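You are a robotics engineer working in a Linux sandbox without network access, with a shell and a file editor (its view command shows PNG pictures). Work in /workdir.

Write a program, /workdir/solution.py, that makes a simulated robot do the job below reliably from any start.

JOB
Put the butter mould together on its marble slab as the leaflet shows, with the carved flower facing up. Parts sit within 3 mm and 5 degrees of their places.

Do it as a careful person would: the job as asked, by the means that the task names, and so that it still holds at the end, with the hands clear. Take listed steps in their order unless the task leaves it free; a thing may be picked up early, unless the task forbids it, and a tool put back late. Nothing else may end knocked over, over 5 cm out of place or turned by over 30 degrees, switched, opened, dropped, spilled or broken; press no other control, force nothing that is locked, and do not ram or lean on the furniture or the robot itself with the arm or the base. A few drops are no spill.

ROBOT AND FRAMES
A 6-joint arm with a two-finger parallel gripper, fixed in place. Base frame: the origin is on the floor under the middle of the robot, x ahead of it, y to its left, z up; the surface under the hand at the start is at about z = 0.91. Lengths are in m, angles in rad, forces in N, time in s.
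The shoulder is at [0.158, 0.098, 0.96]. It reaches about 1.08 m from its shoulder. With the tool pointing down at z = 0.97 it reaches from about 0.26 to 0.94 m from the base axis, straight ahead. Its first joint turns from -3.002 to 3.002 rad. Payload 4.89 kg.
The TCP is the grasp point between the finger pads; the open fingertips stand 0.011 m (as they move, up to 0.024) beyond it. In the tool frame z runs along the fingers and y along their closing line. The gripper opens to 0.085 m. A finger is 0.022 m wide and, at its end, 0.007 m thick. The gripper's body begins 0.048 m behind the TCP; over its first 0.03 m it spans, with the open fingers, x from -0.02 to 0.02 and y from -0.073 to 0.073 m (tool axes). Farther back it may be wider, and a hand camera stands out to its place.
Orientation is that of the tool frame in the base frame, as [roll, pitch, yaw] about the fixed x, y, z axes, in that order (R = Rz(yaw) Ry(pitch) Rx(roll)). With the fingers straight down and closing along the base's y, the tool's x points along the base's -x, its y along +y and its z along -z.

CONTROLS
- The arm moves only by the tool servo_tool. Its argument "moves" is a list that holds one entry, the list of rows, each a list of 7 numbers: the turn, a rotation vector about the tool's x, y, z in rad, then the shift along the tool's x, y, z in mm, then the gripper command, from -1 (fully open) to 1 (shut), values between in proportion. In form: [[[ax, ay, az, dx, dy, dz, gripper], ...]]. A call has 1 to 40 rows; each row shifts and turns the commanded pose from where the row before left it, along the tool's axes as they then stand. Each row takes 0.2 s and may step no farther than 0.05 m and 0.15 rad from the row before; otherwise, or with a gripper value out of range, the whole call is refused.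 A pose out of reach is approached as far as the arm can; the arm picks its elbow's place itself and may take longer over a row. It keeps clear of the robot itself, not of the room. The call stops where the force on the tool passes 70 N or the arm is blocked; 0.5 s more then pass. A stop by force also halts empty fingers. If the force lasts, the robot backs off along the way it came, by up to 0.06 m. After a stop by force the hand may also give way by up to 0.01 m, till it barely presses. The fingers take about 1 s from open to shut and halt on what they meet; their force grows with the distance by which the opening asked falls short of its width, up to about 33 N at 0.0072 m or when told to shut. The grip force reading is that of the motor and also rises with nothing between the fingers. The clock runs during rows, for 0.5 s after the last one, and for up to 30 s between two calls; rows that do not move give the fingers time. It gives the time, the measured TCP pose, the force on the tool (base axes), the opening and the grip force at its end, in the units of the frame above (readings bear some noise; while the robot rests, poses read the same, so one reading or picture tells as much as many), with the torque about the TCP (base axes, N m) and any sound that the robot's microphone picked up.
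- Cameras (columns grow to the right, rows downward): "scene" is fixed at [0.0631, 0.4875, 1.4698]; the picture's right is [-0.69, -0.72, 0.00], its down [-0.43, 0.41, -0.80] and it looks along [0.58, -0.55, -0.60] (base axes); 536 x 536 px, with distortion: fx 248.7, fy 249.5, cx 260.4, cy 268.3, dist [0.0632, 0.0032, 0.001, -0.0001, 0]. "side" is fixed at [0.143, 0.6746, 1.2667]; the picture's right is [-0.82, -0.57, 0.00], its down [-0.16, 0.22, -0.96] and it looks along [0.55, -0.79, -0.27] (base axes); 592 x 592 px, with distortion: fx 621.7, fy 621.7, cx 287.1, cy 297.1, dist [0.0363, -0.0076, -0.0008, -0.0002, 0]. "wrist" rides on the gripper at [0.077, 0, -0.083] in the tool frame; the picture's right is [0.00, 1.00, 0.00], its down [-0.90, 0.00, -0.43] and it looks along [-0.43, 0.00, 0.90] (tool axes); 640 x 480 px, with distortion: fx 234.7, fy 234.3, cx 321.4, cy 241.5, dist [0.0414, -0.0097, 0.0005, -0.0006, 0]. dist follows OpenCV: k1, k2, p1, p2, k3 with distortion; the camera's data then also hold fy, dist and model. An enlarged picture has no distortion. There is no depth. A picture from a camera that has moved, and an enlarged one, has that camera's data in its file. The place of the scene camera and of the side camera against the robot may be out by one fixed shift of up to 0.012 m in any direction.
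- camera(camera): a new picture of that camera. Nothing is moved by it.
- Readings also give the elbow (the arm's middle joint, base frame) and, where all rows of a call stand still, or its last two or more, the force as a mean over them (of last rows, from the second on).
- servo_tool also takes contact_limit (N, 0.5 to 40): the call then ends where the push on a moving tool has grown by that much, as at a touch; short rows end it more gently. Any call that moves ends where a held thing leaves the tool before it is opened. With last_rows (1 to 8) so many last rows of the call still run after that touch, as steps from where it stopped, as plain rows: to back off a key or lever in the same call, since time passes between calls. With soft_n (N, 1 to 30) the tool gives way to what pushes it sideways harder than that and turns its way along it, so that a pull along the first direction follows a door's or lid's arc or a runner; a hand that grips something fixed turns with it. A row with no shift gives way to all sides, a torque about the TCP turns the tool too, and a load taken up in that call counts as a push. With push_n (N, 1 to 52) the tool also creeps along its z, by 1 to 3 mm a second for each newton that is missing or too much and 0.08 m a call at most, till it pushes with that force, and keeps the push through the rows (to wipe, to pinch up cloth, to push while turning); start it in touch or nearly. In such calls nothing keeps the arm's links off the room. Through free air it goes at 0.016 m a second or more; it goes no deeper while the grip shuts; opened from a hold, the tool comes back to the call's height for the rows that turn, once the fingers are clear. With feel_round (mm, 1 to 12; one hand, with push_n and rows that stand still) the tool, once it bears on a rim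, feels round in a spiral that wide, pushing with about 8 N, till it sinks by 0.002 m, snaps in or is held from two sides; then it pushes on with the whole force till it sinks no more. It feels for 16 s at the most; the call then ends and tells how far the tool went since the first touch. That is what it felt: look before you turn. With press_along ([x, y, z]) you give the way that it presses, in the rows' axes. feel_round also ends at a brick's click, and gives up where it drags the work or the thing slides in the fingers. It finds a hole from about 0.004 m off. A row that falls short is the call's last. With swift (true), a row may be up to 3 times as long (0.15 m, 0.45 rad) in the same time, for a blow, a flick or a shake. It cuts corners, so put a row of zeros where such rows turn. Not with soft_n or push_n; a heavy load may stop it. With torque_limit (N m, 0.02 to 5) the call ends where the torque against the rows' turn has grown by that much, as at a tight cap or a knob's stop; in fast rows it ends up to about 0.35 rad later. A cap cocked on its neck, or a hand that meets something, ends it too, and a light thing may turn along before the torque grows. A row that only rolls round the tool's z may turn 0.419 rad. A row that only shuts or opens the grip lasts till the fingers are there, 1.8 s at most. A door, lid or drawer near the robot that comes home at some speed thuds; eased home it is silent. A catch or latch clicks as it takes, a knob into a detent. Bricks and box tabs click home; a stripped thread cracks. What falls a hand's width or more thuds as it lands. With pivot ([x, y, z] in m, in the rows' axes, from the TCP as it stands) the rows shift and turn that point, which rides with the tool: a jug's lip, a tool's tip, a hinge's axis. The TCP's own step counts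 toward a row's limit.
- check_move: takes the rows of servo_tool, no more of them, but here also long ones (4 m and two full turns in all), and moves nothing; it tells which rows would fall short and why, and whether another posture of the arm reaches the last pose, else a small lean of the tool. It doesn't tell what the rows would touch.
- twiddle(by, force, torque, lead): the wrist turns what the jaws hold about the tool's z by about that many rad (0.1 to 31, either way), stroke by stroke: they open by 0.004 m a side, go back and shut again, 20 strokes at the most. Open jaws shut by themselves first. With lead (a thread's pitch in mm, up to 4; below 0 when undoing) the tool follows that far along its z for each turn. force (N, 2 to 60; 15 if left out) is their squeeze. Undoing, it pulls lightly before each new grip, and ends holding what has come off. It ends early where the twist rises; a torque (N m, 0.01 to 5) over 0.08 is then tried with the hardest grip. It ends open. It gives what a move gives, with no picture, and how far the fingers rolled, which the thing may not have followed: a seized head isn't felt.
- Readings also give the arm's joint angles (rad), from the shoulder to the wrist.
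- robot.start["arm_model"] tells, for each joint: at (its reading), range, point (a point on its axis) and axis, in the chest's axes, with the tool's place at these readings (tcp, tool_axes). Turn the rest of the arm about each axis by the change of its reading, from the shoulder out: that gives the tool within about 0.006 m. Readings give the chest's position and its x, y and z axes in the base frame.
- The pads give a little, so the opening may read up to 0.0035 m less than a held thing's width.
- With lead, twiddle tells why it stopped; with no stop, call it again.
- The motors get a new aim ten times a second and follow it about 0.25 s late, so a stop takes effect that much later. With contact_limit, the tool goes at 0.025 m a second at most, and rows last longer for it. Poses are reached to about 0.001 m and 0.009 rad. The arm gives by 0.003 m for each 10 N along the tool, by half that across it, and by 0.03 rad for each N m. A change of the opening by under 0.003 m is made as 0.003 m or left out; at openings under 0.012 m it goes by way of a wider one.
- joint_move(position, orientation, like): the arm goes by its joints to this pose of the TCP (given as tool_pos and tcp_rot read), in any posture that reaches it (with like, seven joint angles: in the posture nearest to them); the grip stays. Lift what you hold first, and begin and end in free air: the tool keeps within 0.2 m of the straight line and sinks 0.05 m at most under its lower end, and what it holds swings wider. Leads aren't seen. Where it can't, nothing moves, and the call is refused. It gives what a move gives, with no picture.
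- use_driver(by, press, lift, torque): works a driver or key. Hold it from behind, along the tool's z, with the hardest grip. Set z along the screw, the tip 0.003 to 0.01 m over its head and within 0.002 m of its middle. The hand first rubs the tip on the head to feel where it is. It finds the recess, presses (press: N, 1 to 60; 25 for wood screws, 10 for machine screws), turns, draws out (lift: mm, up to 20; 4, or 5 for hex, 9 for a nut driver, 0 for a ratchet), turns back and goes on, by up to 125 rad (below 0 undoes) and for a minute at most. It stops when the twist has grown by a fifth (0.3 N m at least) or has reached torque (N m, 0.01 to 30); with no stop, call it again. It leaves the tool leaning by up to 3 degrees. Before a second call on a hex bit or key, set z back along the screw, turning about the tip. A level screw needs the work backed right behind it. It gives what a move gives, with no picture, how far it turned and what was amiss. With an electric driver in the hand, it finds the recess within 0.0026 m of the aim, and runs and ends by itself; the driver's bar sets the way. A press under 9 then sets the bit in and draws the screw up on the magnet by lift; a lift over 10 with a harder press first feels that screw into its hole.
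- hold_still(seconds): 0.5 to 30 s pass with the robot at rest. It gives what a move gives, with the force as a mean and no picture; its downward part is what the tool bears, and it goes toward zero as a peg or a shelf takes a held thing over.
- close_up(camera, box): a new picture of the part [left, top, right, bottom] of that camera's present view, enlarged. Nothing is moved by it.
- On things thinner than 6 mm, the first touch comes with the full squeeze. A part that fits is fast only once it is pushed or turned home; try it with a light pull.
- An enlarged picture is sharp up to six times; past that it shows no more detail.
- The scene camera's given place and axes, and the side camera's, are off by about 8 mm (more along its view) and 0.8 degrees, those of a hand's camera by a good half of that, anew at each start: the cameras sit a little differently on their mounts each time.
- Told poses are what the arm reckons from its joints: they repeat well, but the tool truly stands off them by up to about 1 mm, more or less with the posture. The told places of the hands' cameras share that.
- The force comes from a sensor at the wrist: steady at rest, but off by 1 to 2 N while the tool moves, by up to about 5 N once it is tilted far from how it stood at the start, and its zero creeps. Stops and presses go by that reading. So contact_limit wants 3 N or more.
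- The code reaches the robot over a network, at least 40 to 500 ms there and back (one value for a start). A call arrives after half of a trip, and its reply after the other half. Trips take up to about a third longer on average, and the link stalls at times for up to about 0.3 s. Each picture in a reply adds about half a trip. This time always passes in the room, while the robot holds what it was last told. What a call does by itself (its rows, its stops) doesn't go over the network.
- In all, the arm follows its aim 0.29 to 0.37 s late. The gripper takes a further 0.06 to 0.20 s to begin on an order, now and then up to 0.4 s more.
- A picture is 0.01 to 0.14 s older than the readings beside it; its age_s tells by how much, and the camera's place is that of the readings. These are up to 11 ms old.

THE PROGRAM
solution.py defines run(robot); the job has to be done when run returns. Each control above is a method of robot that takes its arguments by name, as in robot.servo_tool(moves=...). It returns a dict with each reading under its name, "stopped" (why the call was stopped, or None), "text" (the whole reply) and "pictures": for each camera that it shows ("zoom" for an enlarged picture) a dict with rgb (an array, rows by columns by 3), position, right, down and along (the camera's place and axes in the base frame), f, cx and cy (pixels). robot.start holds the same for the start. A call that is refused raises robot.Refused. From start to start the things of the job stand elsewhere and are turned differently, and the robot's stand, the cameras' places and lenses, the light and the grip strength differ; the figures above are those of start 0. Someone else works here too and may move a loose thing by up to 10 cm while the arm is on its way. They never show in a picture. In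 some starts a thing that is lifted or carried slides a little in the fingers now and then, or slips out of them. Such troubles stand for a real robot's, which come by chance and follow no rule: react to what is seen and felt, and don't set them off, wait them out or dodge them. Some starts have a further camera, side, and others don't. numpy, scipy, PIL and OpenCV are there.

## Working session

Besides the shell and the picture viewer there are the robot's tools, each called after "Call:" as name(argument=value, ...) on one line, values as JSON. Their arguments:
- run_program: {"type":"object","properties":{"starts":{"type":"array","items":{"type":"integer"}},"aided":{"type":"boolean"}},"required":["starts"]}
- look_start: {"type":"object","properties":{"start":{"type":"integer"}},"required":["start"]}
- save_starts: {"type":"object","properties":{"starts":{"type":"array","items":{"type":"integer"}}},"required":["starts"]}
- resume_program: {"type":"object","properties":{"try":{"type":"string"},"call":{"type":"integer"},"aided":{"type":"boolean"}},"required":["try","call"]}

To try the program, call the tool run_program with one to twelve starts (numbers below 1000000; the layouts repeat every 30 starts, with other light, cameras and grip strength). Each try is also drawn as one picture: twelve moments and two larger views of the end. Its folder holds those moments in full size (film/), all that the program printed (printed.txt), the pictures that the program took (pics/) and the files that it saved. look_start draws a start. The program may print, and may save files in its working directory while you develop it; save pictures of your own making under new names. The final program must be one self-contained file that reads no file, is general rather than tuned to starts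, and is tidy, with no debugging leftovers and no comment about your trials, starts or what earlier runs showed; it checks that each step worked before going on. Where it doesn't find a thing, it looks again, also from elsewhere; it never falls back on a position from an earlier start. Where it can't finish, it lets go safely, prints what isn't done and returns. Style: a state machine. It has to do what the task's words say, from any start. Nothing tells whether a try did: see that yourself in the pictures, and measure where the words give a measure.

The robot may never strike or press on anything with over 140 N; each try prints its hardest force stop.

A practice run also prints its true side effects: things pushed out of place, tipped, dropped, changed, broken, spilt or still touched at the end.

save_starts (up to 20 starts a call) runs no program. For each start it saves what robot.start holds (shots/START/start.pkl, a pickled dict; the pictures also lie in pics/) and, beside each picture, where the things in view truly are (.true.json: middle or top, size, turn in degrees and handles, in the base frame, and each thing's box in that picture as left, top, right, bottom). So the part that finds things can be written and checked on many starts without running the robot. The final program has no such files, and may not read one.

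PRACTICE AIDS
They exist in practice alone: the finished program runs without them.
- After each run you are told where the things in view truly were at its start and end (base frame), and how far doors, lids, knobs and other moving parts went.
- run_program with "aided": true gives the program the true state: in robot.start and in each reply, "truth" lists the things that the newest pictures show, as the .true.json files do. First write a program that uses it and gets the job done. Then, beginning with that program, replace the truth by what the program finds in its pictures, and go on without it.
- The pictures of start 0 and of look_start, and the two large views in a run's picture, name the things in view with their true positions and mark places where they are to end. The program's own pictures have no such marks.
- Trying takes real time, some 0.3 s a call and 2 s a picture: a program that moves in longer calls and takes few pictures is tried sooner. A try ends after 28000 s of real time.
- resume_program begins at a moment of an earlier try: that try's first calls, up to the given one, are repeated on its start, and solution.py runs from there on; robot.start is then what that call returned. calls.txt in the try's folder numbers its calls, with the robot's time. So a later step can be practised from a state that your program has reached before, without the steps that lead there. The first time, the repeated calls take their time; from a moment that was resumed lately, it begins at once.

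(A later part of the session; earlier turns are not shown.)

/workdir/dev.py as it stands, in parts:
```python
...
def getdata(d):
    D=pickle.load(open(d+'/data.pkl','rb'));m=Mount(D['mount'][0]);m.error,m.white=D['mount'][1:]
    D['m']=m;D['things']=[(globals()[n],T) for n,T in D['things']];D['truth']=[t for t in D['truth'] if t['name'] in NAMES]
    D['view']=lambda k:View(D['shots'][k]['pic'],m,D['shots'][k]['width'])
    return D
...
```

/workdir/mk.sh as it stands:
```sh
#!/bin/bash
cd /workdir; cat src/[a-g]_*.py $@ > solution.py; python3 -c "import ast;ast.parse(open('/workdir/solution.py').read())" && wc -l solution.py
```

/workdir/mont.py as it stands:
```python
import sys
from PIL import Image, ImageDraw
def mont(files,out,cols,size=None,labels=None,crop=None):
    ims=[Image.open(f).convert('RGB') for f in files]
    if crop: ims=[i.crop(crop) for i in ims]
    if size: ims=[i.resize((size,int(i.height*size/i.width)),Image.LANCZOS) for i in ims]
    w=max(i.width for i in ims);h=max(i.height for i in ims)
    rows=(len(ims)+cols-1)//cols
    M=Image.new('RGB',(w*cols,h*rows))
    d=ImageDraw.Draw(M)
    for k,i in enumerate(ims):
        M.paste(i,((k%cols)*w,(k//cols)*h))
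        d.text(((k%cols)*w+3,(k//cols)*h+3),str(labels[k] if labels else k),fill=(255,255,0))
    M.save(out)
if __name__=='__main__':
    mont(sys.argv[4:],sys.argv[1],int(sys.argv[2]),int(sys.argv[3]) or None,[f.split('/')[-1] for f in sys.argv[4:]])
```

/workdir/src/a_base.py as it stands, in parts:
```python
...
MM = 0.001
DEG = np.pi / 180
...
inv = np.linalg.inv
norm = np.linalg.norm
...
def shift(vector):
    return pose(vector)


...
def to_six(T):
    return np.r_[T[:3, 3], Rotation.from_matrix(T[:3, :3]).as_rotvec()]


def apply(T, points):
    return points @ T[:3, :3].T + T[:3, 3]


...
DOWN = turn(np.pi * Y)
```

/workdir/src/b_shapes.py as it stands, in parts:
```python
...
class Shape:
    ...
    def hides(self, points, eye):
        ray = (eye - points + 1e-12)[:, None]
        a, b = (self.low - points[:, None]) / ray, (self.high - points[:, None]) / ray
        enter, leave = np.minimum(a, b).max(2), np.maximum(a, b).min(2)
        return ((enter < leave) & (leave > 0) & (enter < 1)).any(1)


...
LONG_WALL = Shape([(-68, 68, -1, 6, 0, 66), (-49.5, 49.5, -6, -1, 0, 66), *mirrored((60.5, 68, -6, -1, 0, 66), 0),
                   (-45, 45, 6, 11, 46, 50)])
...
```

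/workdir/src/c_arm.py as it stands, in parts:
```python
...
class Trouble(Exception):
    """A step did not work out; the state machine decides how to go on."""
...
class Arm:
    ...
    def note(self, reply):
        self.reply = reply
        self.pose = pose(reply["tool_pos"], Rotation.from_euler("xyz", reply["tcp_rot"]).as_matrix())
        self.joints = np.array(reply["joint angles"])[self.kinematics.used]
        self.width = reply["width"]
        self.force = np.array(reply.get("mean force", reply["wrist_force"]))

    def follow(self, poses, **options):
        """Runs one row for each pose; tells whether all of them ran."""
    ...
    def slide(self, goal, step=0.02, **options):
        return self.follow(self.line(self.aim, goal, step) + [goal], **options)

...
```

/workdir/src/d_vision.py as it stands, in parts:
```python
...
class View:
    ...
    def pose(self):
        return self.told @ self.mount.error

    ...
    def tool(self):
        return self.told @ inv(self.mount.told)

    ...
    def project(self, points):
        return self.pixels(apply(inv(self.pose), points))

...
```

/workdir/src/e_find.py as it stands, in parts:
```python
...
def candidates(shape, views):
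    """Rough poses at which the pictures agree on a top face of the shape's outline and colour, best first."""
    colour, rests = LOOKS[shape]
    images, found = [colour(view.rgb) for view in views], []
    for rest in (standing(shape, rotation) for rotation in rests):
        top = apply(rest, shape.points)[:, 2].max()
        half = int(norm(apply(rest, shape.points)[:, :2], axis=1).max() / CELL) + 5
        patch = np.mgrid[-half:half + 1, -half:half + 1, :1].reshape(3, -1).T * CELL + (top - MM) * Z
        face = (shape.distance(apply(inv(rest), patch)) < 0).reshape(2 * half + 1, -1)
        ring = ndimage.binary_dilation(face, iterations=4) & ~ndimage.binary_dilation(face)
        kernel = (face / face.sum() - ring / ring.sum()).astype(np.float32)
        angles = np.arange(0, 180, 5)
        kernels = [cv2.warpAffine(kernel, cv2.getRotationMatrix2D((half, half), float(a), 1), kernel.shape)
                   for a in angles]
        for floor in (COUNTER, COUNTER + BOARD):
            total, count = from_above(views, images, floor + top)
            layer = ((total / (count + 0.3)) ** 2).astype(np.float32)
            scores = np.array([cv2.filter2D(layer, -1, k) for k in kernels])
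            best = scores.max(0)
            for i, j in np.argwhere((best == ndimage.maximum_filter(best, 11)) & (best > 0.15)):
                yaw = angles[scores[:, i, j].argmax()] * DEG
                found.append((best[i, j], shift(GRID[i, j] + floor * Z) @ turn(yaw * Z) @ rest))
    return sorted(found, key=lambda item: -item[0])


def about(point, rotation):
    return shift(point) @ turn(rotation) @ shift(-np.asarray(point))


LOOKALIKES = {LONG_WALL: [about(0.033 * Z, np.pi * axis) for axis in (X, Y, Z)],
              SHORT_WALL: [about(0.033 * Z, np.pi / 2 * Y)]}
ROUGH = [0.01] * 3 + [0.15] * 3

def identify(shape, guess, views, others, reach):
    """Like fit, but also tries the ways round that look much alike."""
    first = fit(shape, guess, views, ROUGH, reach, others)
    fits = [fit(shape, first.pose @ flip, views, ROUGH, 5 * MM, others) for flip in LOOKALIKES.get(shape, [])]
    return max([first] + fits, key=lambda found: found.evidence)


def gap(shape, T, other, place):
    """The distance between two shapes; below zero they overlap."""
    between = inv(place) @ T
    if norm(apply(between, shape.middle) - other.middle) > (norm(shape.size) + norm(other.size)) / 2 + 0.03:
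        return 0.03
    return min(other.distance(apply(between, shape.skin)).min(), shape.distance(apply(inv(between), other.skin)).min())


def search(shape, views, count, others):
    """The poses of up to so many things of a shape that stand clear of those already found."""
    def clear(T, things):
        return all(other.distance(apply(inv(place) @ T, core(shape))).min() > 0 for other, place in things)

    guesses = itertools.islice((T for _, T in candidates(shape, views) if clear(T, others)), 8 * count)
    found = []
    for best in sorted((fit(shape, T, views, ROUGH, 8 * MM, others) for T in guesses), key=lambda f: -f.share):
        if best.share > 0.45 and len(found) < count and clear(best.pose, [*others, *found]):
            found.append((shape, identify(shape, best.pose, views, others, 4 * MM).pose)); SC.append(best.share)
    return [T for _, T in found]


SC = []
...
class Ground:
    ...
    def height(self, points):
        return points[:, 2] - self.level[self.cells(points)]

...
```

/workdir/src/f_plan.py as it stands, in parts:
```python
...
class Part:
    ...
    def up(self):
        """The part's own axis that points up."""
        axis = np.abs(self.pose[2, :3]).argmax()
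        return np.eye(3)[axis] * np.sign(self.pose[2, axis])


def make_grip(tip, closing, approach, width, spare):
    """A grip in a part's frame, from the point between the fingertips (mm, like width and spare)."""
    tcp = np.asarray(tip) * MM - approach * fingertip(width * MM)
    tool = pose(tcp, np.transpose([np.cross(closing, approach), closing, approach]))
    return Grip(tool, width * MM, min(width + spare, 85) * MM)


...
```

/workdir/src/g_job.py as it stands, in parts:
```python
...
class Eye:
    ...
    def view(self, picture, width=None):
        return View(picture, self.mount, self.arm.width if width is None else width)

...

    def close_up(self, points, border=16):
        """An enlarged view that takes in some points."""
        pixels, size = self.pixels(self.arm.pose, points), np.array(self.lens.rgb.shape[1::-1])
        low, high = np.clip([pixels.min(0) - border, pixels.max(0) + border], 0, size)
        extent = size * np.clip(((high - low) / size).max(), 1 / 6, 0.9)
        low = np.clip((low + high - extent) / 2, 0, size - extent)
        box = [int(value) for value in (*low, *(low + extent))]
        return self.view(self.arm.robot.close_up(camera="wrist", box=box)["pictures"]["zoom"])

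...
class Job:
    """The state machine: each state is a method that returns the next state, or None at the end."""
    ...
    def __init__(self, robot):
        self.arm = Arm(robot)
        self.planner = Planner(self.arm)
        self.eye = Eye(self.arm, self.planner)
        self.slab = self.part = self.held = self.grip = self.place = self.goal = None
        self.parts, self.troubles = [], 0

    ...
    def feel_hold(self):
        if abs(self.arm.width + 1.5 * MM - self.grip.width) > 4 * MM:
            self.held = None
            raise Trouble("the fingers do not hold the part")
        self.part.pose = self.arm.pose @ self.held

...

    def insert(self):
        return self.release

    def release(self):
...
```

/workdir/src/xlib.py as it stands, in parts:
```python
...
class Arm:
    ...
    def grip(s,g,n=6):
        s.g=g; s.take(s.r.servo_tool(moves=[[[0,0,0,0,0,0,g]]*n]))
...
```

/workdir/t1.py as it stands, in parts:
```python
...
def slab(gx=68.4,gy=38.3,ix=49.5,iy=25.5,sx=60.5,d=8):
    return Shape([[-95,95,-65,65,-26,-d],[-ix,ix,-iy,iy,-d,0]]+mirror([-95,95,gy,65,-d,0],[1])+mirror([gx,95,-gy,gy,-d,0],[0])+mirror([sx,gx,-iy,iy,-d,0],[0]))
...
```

```bash
cd /workdir && python3 - <<'EOF'
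s=open('src/e_find.py').read()
old=s[s.index('def identify('):s.index('def gap(')]
new='''def identify(shape, guess, views, others, reach):
    """Like fit, but also tries the ways round that look much alike, and sets a nearly level pose level."""
    first = fit(shape, guess, views, ROUGH, reach, others)
    fits = [fit(shape, first.pose @ flip, views, ROUGH, 5 * MM, others) for flip in LOOKALIKES.get(shape, [])]
    best = max([first] + fits, key=lambda f: f.evidence - 70 * (shape is LONG_WALL and f.pose[2, 2] < -0.7))
    tilt = np.cross(best.pose[:3, :3] @ up_axis(best.pose), Z)
    if norm(tilt) < 3 * DEG:
        level = about(apply(best.pose, shape.middle), tilt) @ best.pose
        return fit(shape, level, views, ROUGH[:3] + [1e-4, 1e-4, 0.1], 2 * MM, others)
    return best


def up_axis(T):
    """A thing's own axis that points up."""
    axis = np.abs(T[2, :3]).argmax()
    return np.eye(3)[axis] * np.sign(T[2, axis])


'''
s=s.replace(old,new).replace("; SC.append(best.share)","").replace("SC = []\n","")
open('src/e_find.py','w').write(s)
s=open('src/f_plan.py').read()
old=s[s.index('''        """The part's own axis that points up."""'''):s.index('def make_grip')]
s=s.replace(old,"        return up_axis(self.pose)\n\n\n")
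open('src/f_plan.py','w').write(s)
s=open('src/g_job.py').read()
s=s.replace('''    def insert(self):
        return self.release
''','''    def height(self):
        """How far the held part stands over its seat."""
        return (self.arm.pose @ self.held)[2, 3] - self.seat[2, 3]

    def insert(self):
        arm, drop = self.arm, self.place.drop
        for attempt in range(4):
            goal = shift((self.height() - drop + (0 if drop else 1 * MM)) * -Z) @ arm.aim
            through = arm.slide(goal, 0.0012, contact_limit=4)
            self.feel_hold()
            if through or self.height() < drop + 2.5 * MM:
                return self.release
            down = (-arm.aim[2, :3]).tolist()
            arm.follow([arm.aim] * 3, push_n=8, feel_round=3, press_along=down)
            arm.aim = arm.pose
        raise Trouble("the part does not go in")
''')
open('src/g_job.py','w').write(s)
EOF
cat > src/x_debug.py <<'EOF'

import pickle,time,sys
np.set_printoptions(precision=2,suppress=True,linewidth=200)
NAME={id(v):k for k,v in list(globals().items()) if isinstance(v,Shape)}
LOG=open('log.txt','w')
def log(*a): print(*a,file=LOG,flush=True)
def six(T):
    s=to_six(T); return np.r_[s[:3]/MM,s[3:]/DEG]
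def draw(view,items):
    img=np.clip(view.rgb,0,255).astype(np.uint8)
    for shape,T in items:
        ok=~shape.hides(shape.points+1e-4*(shape.faces_a+shape.faces_b),apply(inv(T),view.pose[:3,3]))
        for u in view.project(apply(T,shape.points[ok])):
            if np.abs(u).max()<5000: cv2.circle(img,tuple(np.round(u*16).astype(int)),10,(0,255,0),-1,cv2.LINE_AA,4)
    return img
class Spy:
    def __init__(s,robot): s.r=robot;s.n=0;s.job=None;s.state='';s.pics=[]
    def __getattr__(s,n):
        f=getattr(s.r,n)
        if n in('start','Refused'): return f
        def g(**k):
            o=f(**k);s.n+=1;j=s.job
            if n in('camera','close_up'):
                s.pics.append(dict(n=s.n,state=s.state,pic=list(o['pictures'].values())[0],width=j.arm.width,tool=j.arm.pose,truth=o.get('truth')))
            elif s.state in VERBOSE or o['stopped']:
                P=pose(o['tool_pos'],Rotation.from_euler('xyz',o['tcp_rot']).as_matrix());e='';F=np.array(o.get('mean force',o['wrist_force']));M=np.array(o['wrist_torque'])
                if j.held is not None and getattr(j,'seat',None) is not None and s.state not in('take',):
                    e=six(inv(j.seat)@P@j.held);F=j.seat[:3,:3].T@F;M=j.seat[:3,:3].T@M
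                log('    #%d t%.0f'%(s.n,o['t']),len(k.get('moves',[[]])[0]),{a:b for a,b in k.items() if a not in('moves','press_along')} or '',e,'F',F.round(1),'M',M,'w%.1f'%(o['width']/MM),o['stopped'] or '')
                if 'feel_round' in k: log('      ',o['text'].split('\nt:')[0][:400].replace('\n',' | '))
            return o
        return g
VERBOSE=('insert','release')
_fit=fit
def fit(shape,guess,views,spread,reach=6*MM,others=(),frame=None):
    f=_fit(shape,guess,views,spread,reach,others,frame)
    if len(views)==1 and SPY.state!='survey':
        log('    fit #%d'%SPY.n,NAME[id(shape)],'%.2f'%f.share,six(inv(guess)@f.pose))
        cv2.imwrite('fit_%03d_%s.jpg'%(SPY.n,NAME[id(shape)]),draw(views[0],[(shape,f.pose)])[...,::-1])
        FITS.append((SPY.n,NAME[id(shape)],guess,spread,reach,[(NAME[id(s)],T) for s,T in others],frame,f.pose))
    return f
FITS=[]
def wrap(name):
    f=getattr(Job,name)
    def g(self):
        SPY.state=name;log('%s #%d t%.0f'%(name,SPY.n,self.arm.reply['t']),self.place.name if self.place and name!='choose' else '')
        if name in('inspect','take','carry','insert'): dump(self,'state_%03d.pkl'%SPY.n,name)
        try: r=f(self)
        except Trouble as e: log('  TROUBLE',e);raise
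        if name=='plan': log('   grip',six(self.grip.tool@inv(DOWN)),self.grip.opening)
        if name=='check' and self.goal is not None: log('   result',six(inv(self.slab.pose@self.goal)@self.part.pose),bool(self.part.place))
        return r
    g.__name__=name;setattr(Job,name,g)
def dump(job,file,name):
    pass
for _n in 'survey choose inspect plan take carry insert release check recover finish set_down press_home'.split():
    if hasattr(Job,_n): wrap(_n)
def run(robot):
    global SPY
    SPY=Spy(robot);job=Job(SPY);SPY.job=job
    try: job.run()
    finally:
        m=job.eye.mount
        pickle.dump(dict(pics=SPY.pics,fits=FITS,mount=(m.told,m.error,m.white)),open('data.pkl','wb'))
        print('troubles',job.troubles,'cpu %.0f'%time.process_time())
EOF
./mk.sh src/x_debug.py
```

```text
1168 solution.py
```

Call:
run_program(starts=[1,5])

```text
start 1: the program ran to its end; ended at 466 s after 200 calls; force stops 0; side effects: bm side1 is still touched; picture: runs/012_start1/film.png
truly, at the start (base frame, m): marble slab middle [0.612, -0.194, 0.928], turned -8.0 degrees; long mould wall middle [0.771, -0.118, 0.943], turned 107.0 degrees; short mould wall middle [0.905, 0.01, 0.953], turned -90.0 degrees; long mould wall middle [0.747, 0.098, 0.953], turned 76.0 degrees; short mould wall middle [0.905, -0.05, 0.953], turned -90.0 degrees; carved flower block middle [0.656, 0.271, 0.929], turned -86.0 degrees; mould collar middle [0.64, 0.043, 0.925], turned 88.0 degrees; butter presser middle [0.738, 0.278, 0.962], turned -86.0 degrees; butter print board middle [0.704, 0.178, 0.915], turned -86.0 degrees
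truly, at the end (base frame, m): marble slab middle [0.612, -0.194, 0.928], turned -8.0 degrees; long mould wall middle [0.771, -0.118, 0.943], turned 107.0 degrees; short mould wall middle [0.905, 0.01, 0.953], turned -90.0 degrees; long mould wall middle [0.608, -0.228, 0.959], turned -8.0 degrees; short mould wall middle [0.905, -0.05, 0.953], turned -90.0 degrees; carved flower block middle [0.612, -0.194, 0.947], turned -8.0 degrees; mould collar middle [0.64, 0.043, 0.925], turned 88.0 degrees; butter presser middle [0.738, 0.278, 0.962], turned -86.0 degrees; butter wall board middle [0.905, -0.1, 0.921], turned -90.0 degrees; bread bin middle [0.91, -0.41, 1.002], turned 90.0 degrees; bread bin lid middle [0.91, -0.41, 1.119], turned 90.0 degrees; dog treat middle [0.689, -0.614, 0.928], turned -90.0 degrees; dog treat middle [0.637, -0.641, 0.928], turned -90.0 degrees; butter print board middle [0.704, 0.178, 0.915], turned -86.0 degrees; yellow cone middle [0.803, -0.611, 0.945], turned -90.0 degrees; dog treat middle [0.741, -0.641, 0.928], turned -90.0 degrees
truly, parts that move: spice carousel turntable turns from 0 (shut) to 360 (open) degrees: 0 at the start, 0 to 0 on the way, 0 at the end; toaster lever slides from 0 (shut) to 76 (open) mm: -0 at the start, -0 to -0 on the way, -0 at the end
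take: the fingers do not hold the part
Not done: the long wall is not in its place.
Not done: the long wall is not in its place.
Not done: the short wall is not in its place.
Not done: the short wall is not in its place.
Not done: the collar is not in its place.
Not done: the presser is not in its place.
troubles 1 cpu 32

start 5: the program ran to its end; ended at 567 s after 239 calls; force stops 0; side effects: bm side1 is still touched; picture: runs/012_start5/film.png
truly, at the start (base frame, m): marble slab middle [0.498, -0.116, 0.928], turned 162.0 degrees; long mould wall middle [0.748, -0.221, 0.953], turned -24.0 degrees; short mould wall middle [0.805, 0.01, 0.953], turned -90.0 degrees; long mould wall middle [0.663, -0.07, 0.943], turned 112.0 degrees; short mould wall middle [0.805, -0.05, 0.953], turned -90.0 degrees; carved flower block middle [0.539, 0.262, 0.929], turned -90.0 degrees; mould collar middle [0.535, 0.089, 0.928], turned -17.0 degrees; butter presser middle [0.621, 0.262, 0.962], turned -90.0 degrees; butter print board middle [0.581, 0.165, 0.915], turned -90.0 degrees
truly, at the end (base frame, m): marble slab middle [0.497, -0.116, 0.928], turned 162.0 degrees; long mould wall middle [0.748, -0.221, 0.953], turned -24.0 degrees; short mould wall middle [0.805, 0.01, 0.953], turned -90.0 degrees; long mould wall middle [0.487, -0.148, 0.959], turned -18.0 degrees; short mould wall middle [0.805, -0.05, 0.953], turned -90.0 degrees; carved flower block middle [0.497, -0.116, 0.947], turned -18.0 degrees; mould collar middle [0.535, 0.089, 0.928], turned -17.0 degrees; butter presser middle [0.621, 0.262, 0.962], turned -90.0 degrees; butter print board middle [0.581, 0.165, 0.915], turned -90.0 degrees; butter wall board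 middle [0.805, -0.1, 0.921], turned -90.0 degrees; bread bin middle [0.81, -0.41, 1.002], turned 90.0 degrees; bread bin lid middle [0.81, -0.41, 1.119], turned 90.0 degrees
truly, parts that move: spice carousel turntable turns from 0 (shut) to 360 (open) degrees: 0 at the start, 0 to 0 on the way, 0 at the end; toaster lever slides from 0 (shut) to 76 (open) mm: -0 at the start, -0 to -0 on the way, -0 at the end
take: the fingers do not hold the part
Not done: the long wall is not in its place.
Not done: the long wall is not in its place.
Not done: the short wall is not in its place.
Not done: the short wall is not in its place.
Not done: the collar is not in its place.
Not done: the presser is not in its place.
troubles 1 cpu 32
```

```bash
cd /workdir && head -75 runs/012_start1/log.txt | cut -c1-330; echo; grep -E "result|TROUBLE" runs/012_start*/log.txt
```

```text
survey #0 t0 
choose #26 t64 
inspect #26 t64 flower block
plan #30 t94 flower block
   grip [ 33.48   0.    28.29  23.49   0.   178.46] 0.066
take #30 t94 flower block
    fit #33 BLOCK 0.94 [-0.63 -0.35  0.07  0.02 -0.12 -0.14]
carry #38 t118 flower block
    fit #40 BLOCK 0.83 [-1.2   0.03 -0.58  0.06 -0.27  0.05]
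    fit #40 SLAB 0.97 [-0.42 -0.15 -0.27  0.04  0.14  0.  ]
    fit #42 BLOCK 0.83 [-0.08 -0.06 -0.01  0.05  0.09  0.09]
    fit #42 SLAB 0.86 [0.08 0.05 0.09 0.04 0.02 0.01]
insert #42 t128 flower block
    #43 t133 18 {'contact_limit': 4} [-0.19 -0.49  0.33 -0.22  0.21  0.42] F [-0.2 -0.2  0.9] M [ 0.07 -0.   -0.02] w49.9 
release #43 t133 flower block
    #44 t135 4  [-0.19 -0.49  0.33 -0.22  0.21  0.42] F [ 0.1 -0.4  1.2] M [ 0.06 -0.03  0.  ] w57.5 
    #45 t137 5   F [-0.3  0.8  0.4] M [-0.12 -0.02 -0.05] w57.5 
    #46 t139 4   F [-0.1  0.6  0.6] M [-0.1   0.   -0.02] w57.5 
check #46 t139 flower block
    fit #47 SLAB 0.98 [ 0.12  0.21 -0.03 -0.01 -0.11 -0.05]
    fit #47 BLOCK 0.94 [ 0.3  -0.34 -0.83  0.21 -0.77  0.08]
   result [ 0.   -0.22 -0.67 -0.06 -0.52  0.5 ] True
choose #47 t139 
inspect #47 t139 long wall
plan #52 t154 long wall
   grip [  20.     0.    77.5    0.    -0.  -180. ] 0.028
take #52 t154 long wall
    fit #55 LONG_WALL 0.95 [-0.45  0.36  0.23  0.13 -0.   -0.12]
carry #60 t176 long wall
    fit #62 LONG_WALL 0.87 [-2.19  0.25 -1.43  0.16  0.2   0.04]
    fit #62 SLAB 0.96 [ 0.23  0.2   0.13  0.02 -0.08  0.02]
    fit #64 LONG_WALL 0.89 [ 0.08  0.12 -0.1   0.12 -0.08 -0.01]
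    fit #64 SLAB 0.97 [ 0.05 -0.24  0.14  0.01 -0.    0.01]
insert #64 t182 long wall
    #65 t190 34 {'contact_limit': 4} [-0.3   0.16 -1.58  0.19 -0.11  0.11] F [ 0.6 -0.3 -0.2] M [0.03 0.04 0.01] w12.0 
release #65 t190 long wall
    #66 t192 4  [ 0.17 -0.32 -1.71 -0.15 -0.45  0.11] F [ 0.6 -0.2  0.1] M [ 0.02  0.08 -0.01] w19.1 
    #67 t194 5   F [-0.5 -0.4 -0.1] M [ 0.07 -0.07 -0.01] w19.1 
    #68 t196 4   F [-0.9  0.1  0. ] M [ 0.04 -0.13 -0.01] w19.1 
check #68 t196 long wall
    fit #69 SLAB 0.97 [-0.18  0.15  0.1  -0.01 -0.05 -0.02]
    fit #69 LONG_WALL 0.95 [-0.48 -1.01 -3.14 -0.45  0.24 -0.07]
   result [-0.51 -0.5  -5.12 -0.3   0.17  0.01] False
choose #69 t196 
inspect #69 t196 long wall
plan #73 t203 long wall
   grip [  20.     0.    77.5    0.    -0.  -180. ] 0.028
take #73 t203 long wall
    fit #75 LONG_WALL 0.95 [-0.16 -0.62  0.04 -0.15  0.07 -0.07]
carry #80 t218 long wall
    fit #82 LONG_WALL 0.87 [-1.94 -0.23 -0.46 -0.22 -0.03 -0.04]
    fit #82 SLAB 0.97 [ 0.06 -0.18 -0.12  0.02 -0.01  0.05]
    fit #84 LONG_WALL 0.87 [ 0.31 -0.19  0.42 -0.18 -0.5   0.01]
    fit #84 SLAB 0.97 [ 0.26  0.08 -0.02  0.02  0.01  0.01]
insert #84 t222 long wall
    #85 t229 35 {'contact_limit': 4} [-0.1   0.32  4.78 -0.   -0.51  0.01] F [-0.7 -0.7 -0.9] M [-0.01  0.08 -0.  ] w12.0 stopped in row 32: the force on the tool changed by as much as was asked; the commanded pose now lies on the row's line, as far along as the tool got
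    #86 t241 3 {'push_n': 8, 'feel_round': 3} [-0.54 -2.08 -7.3   1.03 -0.8   0.12] F [-0.6 -0.5  6.7] M [ 0.08 -0.03 -0.05] w12.4 stopped in row 3: it sank and bears again, or is held from two sides; the commanded pose is now the measured one
       t: 240.7 | tool_pos: [0.5874, -0.2199, 1.0007] | tcp_rot: [-3.115, -0.005, 3.014] | wrist_force: [-1.1, -2.0, 0.2] | mean force: [0.63, 0.39, 6.69] | wrist_torque: [-0.08, 0.04, -0.05] | width: 0.0124 | grip_force: 20.9 | joint angles: [-0.62, 0.206, 0.0, 1.714, 1.927, 1.597, -0.494] | elbow: [0.1351, -0.0449, 1.376] | jo
    #87 t243 7 {'contact_limit': 4} [-0.8  -2.   -0.85  0.97 -0.91  0.12] F [ 0.7  1.5 -1.1] M [ 0.04 -0.03 -0.09] w12.0 
release #87 t243 long wall
    #88 t245 4  [-1.42 -2.69 -0.65  0.97 -0.91  0.12] F [0.4 0.4 0.2] M [-0.03  0.04 -0.  ] w19.1 
    #89 t247 5   F [-0.4  0.1 -0.1] M [ 0.   -0.05 -0.01] w19.1 
    #90 t248 4   F [-0.7  0.1  0. ] M [ 0.02 -0.09 -0.01] w19.1 
check #90 t248 long wall
    fit #91 SLAB 0.97 [-0.26 -0.06  0.02 -0.01 -0.04 -0.05]
    fit #91 LONG_WALL 0.90 [-0.15  0.99 -4.03 -1.19  0.99 -0.14]
   result [-0.87 -0.2  -4.94 -0.19  0.14 -0.03] False
choose #91 t248 
inspect #91 t248 long wall
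plan #95 t256 long wall
   grip [  20.     0.    77.5    0.    -0.  -180. ] 0.028
take #95 t256 long wall
    fit #97 LONG_WALL 0.95 [ 0.14 -0.52  0.08 -0.19  0.08 -0.06]
carry #102 t271 long wall
    fit #104 LONG_WALL 0.80 [ 0.65  0.3  -0.75  0.27 -0.2   0.02]

runs/012_start1/log.txt:   result [ 0.   -0.22 -0.67 -0.06 -0.52  0.5 ] True
runs/012_start1/log.txt:   result [-0.51 -0.5  -5.12 -0.3   0.17  0.01] False
runs/012_start1/log.txt:   result [-0.87 -0.2  -4.94 -0.19  0.14 -0.03] False
runs/012_start1/log.txt:   result [-0.44 -0.74 -5.04 -0.41  0.06 -0.15] False
runs/012_start1/log.txt:   result [ 0.36 -0.75 -4.39 -0.58 -0.3  -0.06] False
runs/012_start1/log.txt:   result [-0.04 -0.69 -4.41 -0.53 -0.38  0.02] False
runs/012_start1/log.txt:   result [ 0.44 -0.73 -4.25 -0.74 -0.4  -0.04] False
runs/012_start1/log.txt:   result [ 0.55 -0.34 -4.   -0.55 -0.56 -0.11] False
runs/012_start1/log.txt:  TROUBLE the fingers do not hold the part
runs/012_start5/log.txt:   result [ 0.03  0.15 -0.84 -0.04  0.08 -0.06] True
runs/012_start5/log.txt:   result [-0.33 -0.51 -5.13 -0.74  0.17  0.12] False
runs/012_start5/log.txt:   result [-1.23 -0.25 -6.14 -0.24  0.68 -0.02] False
runs/012_start5/log.txt:   result [-0.4  -0.37 -5.3  -0.9   0.15 -0.  ] False
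runs/012_start5/log.txt:   result [-1.95 -0.38 -6.7  -0.47  0.87 -0.15] False
runs/012_start5/log.txt:   result [-0.6  -0.2  -5.83 -0.85  0.31  0.01] False
runs/012_start5/log.txt:   result [-0.79 -0.46 -5.99 -0.63  0.32  0.1 ] False
runs/012_start5/log.txt:   result [-0.07 -0.1  -5.24 -1.   -0.18  0.06] False
runs/012_start5/log.txt:   result [-0.67 -0.67 -6.02 -0.8   0.29  0.02] False
runs/012_start5/log.txt:   result [-1.49 -0.45 -6.79 -0.69  0.67  0.05] False
runs/012_start5/log.txt:  TROUBLE the fingers do not hold the part
```

```bash
cd /workdir && tail -22 runs/012_start1/log.txt | cut -c1-260; tail -8 runs/012_start5/log.txt | cut -c1-260; grep -A2 "^insert" runs/012_start*/log.txt | grep contact_limit | cut -c1-170; python3 mont.py v/a.png 3 640 runs/012_start1/fit_0{42_BLOCK,42_SLAB,55_LONG_WALL,64_LONG_WALL,64_SLAB,69_LONG_WALL}.jpg
```

```text
    fit #184 LONG_WALL 0.84 [ 1.92  0.07  1.06  0.08 -0.69 -0.02]
    fit #184 SLAB 0.97 [ 0.05 -0.19 -0.08  0.01  0.01  0.  ]
    fit #186 LONG_WALL 0.88 [0.03 0.03 0.44 0.05 0.07 0.02]
    fit #186 SLAB 0.97 [-0.09  0.14 -0.17  0.02  0.01 -0.01]
insert #186 t433 long wall
    #187 t442 35 {'contact_limit': 4} [-0.52  0.15 -2.12  0.28  0.01  0.15] F [ 1.1  0.2 -0.9] M [-0.06  0.13 -0.  ] w12.0 
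release #187 t442 long wall
    #188 t443 4  [-0.52  0.15 -2.02  0.28  0.01  0.15] F [ 0.9  0.2 -0.2] M [-0.03  0.13 -0.  ] w19.1 
    #189 t445 5   F [-0.7 -0.3 -0.4] M [ 0.06 -0.09  0.02] w19.1 
    #190 t447 4   F [-0.8 -0.3 -0.5] M [ 0.04 -0.13  0.01] w19.1 
check #190 t447 long wall
    fit #191 SLAB 0.97 [-0.04  0.09  0.35 -0.03 -0.01  0.  ]
    fit #191 LONG_WALL 0.95 [ 0.77 -1.17 -1.7  -0.86 -0.55 -0.23]
   result [ 0.55 -0.34 -4.   -0.55 -0.56 -0.11] False
choose #191 t447 
inspect #191 t447 long wall
plan #195 t454 long wall
   grip [  20.     0.    77.5    0.    -0.  -180. ] 0.028
take #195 t454 long wall
    fit #197 LONG_WALL 0.96 [-0.34 -0.54  0.1  -0.05  0.13 -0.03]
  TROUBLE the fingers do not hold the part
recover #200 t466 long wall
choose #230 t547 
inspect #230 t547 long wall
plan #234 t555 long wall
   grip [  20.     0.    77.5    0.    -0.  -180. ] 0.028
take #234 t555 long wall
    fit #236 LONG_WALL 0.94 [ 0.14 -0.02 -0.13 -0.03  0.01 -0.02]
  TROUBLE the fingers do not hold the part
recover #239 t566 long wall
runs/012_start1/log.txt-    #43 t133 18 {'contact_limit': 4} [-0.19 -0.49  0.33 -0.22  0.21  0.42] F [-0.2 -0.2  0.9] M [ 0.07 -0.   -0.02] w49.9 
runs/012_start1/log.txt-    #65 t190 34 {'contact_limit': 4} [-0.3   0.16 -1.58  0.19 -0.11  0.11] F [ 0.6 -0.3 -0.2] M [0.03 0.04 0.01] w12.0 
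runs/012_start1/log.txt-    #85 t229 35 {'contact_limit': 4} [-0.1   0.32  4.78 -0.   -0.51  0.01] F [-0.7 -0.7 -0.9] M [-0.01  0.08 -0.  ] w12.0 stopped in row 32: the f
runs/012_start1/log.txt-    #107 t283 34 {'contact_limit': 4} [-0.59 -0.09 -1.6   0.26 -0.08  0.07] F [ 1.1 -0.2 -0.4] M [0.   0.12 0.03] w12.0 
runs/012_start1/log.txt-    #127 t322 35 {'contact_limit': 4} [-0.4   0.31 -2.75  0.24  0.27  0.02] F [ 1.1  0.2 -0.1] M [-0.03  0.14 -0.  ] w12.0 
runs/012_start1/log.txt-    #147 t362 34 {'contact_limit': 4} [-0.93  0.18 -1.01  0.53  0.32  0.14] F [ 0.8 -0.1 -0.9] M [-0.    0.08 -0.  ] w12.0 
runs/012_start1/log.txt-    #167 t402 34 {'contact_limit': 4} [-0.2  -0.1  -1.51  0.03 -0.38  0.16] F [ 0.9  0.  -1.1] M [-0.01  0.11  0.02] w12.0 
runs/012_start1/log.txt-    #187 t442 35 {'contact_limit': 4} [-0.52  0.15 -2.12  0.28  0.01  0.15] F [ 1.1  0.2 -0.9] M [-0.06  0.13 -0.  ] w12.0 
runs/012_start5/log.txt-    #43 t135 19 {'contact_limit': 4} [-0.12 -0.07  2.46  0.09  0.05  0.08] F [-0.5  0.5 -0.5] M [-0.05  0.    0.02] w49.9 stopped in row 18: the f
runs/012_start5/log.txt-    #64 t195 34 {'contact_limit': 4} [ 0.2   0.21 -1.43 -0.11 -0.03  0.08] F [0.3 0.1 0.2] M [-0.01  0.05 -0.01] w12.0 
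runs/012_start5/log.txt-    #84 t236 34 {'contact_limit': 4} [ 0.1  -0.29 -1.6  -0.03  0.1  -0.26] F [ 0.6 -0.  -1. ] M [0.07 0.05 0.  ] w12.0 
runs/012_start5/log.txt-    #104 t277 34 {'contact_limit': 4} [-0.27  0.76 -1.05  0.13  0.25 -0.09] F [ 0.6  0.8 -0.2] M [-0.1   0.05  0.02] w12.0 
runs/012_start5/log.txt-    #124 t318 34 {'contact_limit': 4} [-0.23 -0.11 -1.17  0.06  0.09 -0.03] F [-0.4  1.   0.3] M [-0.11 -0.08 -0.01] w12.0 
runs/012_start5/log.txt-    #144 t358 34 {'contact_limit': 4} [-0.14 -0.18  3.84 -0.18  0.09 -0.2 ] F [-0.4 -0.1 -0.5] M [ 0.04 -0.08 -0.03] w12.0 stopped in row 32: the 
runs/012_start5/log.txt-    #166 t419 35 {'contact_limit': 4} [-0.14 -0.46 -1.68 -0.01  0.17 -0.13] F [-0.3  0.7 -0.1] M [-0.12 -0.04 -0.  ] w12.0 
runs/012_start5/log.txt-    #186 t460 35 {'contact_limit': 4} [-0.15 -0.06 -1.77  0.37  0.52  0.24] F [ 0.2 -0.1  0.8] M [ 0.02  0.01 -0.01] w12.0 
runs/012_start5/log.txt-    #206 t501 35 {'contact_limit': 4} [-0.09 -0.32 -1.45  0.07  0.   -0.14] F [-0.3  0.2 -0. ] M [-0.   -0.02  0.03] w12.0 
runs/012_start5/log.txt-    #226 t542 35 {'contact_limit': 4} [-0.15 -0.08 -1.94  0.32  0.06  0.04] F [ 0.9 -0.   0.6] M [-0.02  0.08  0.01] w12.0 
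```

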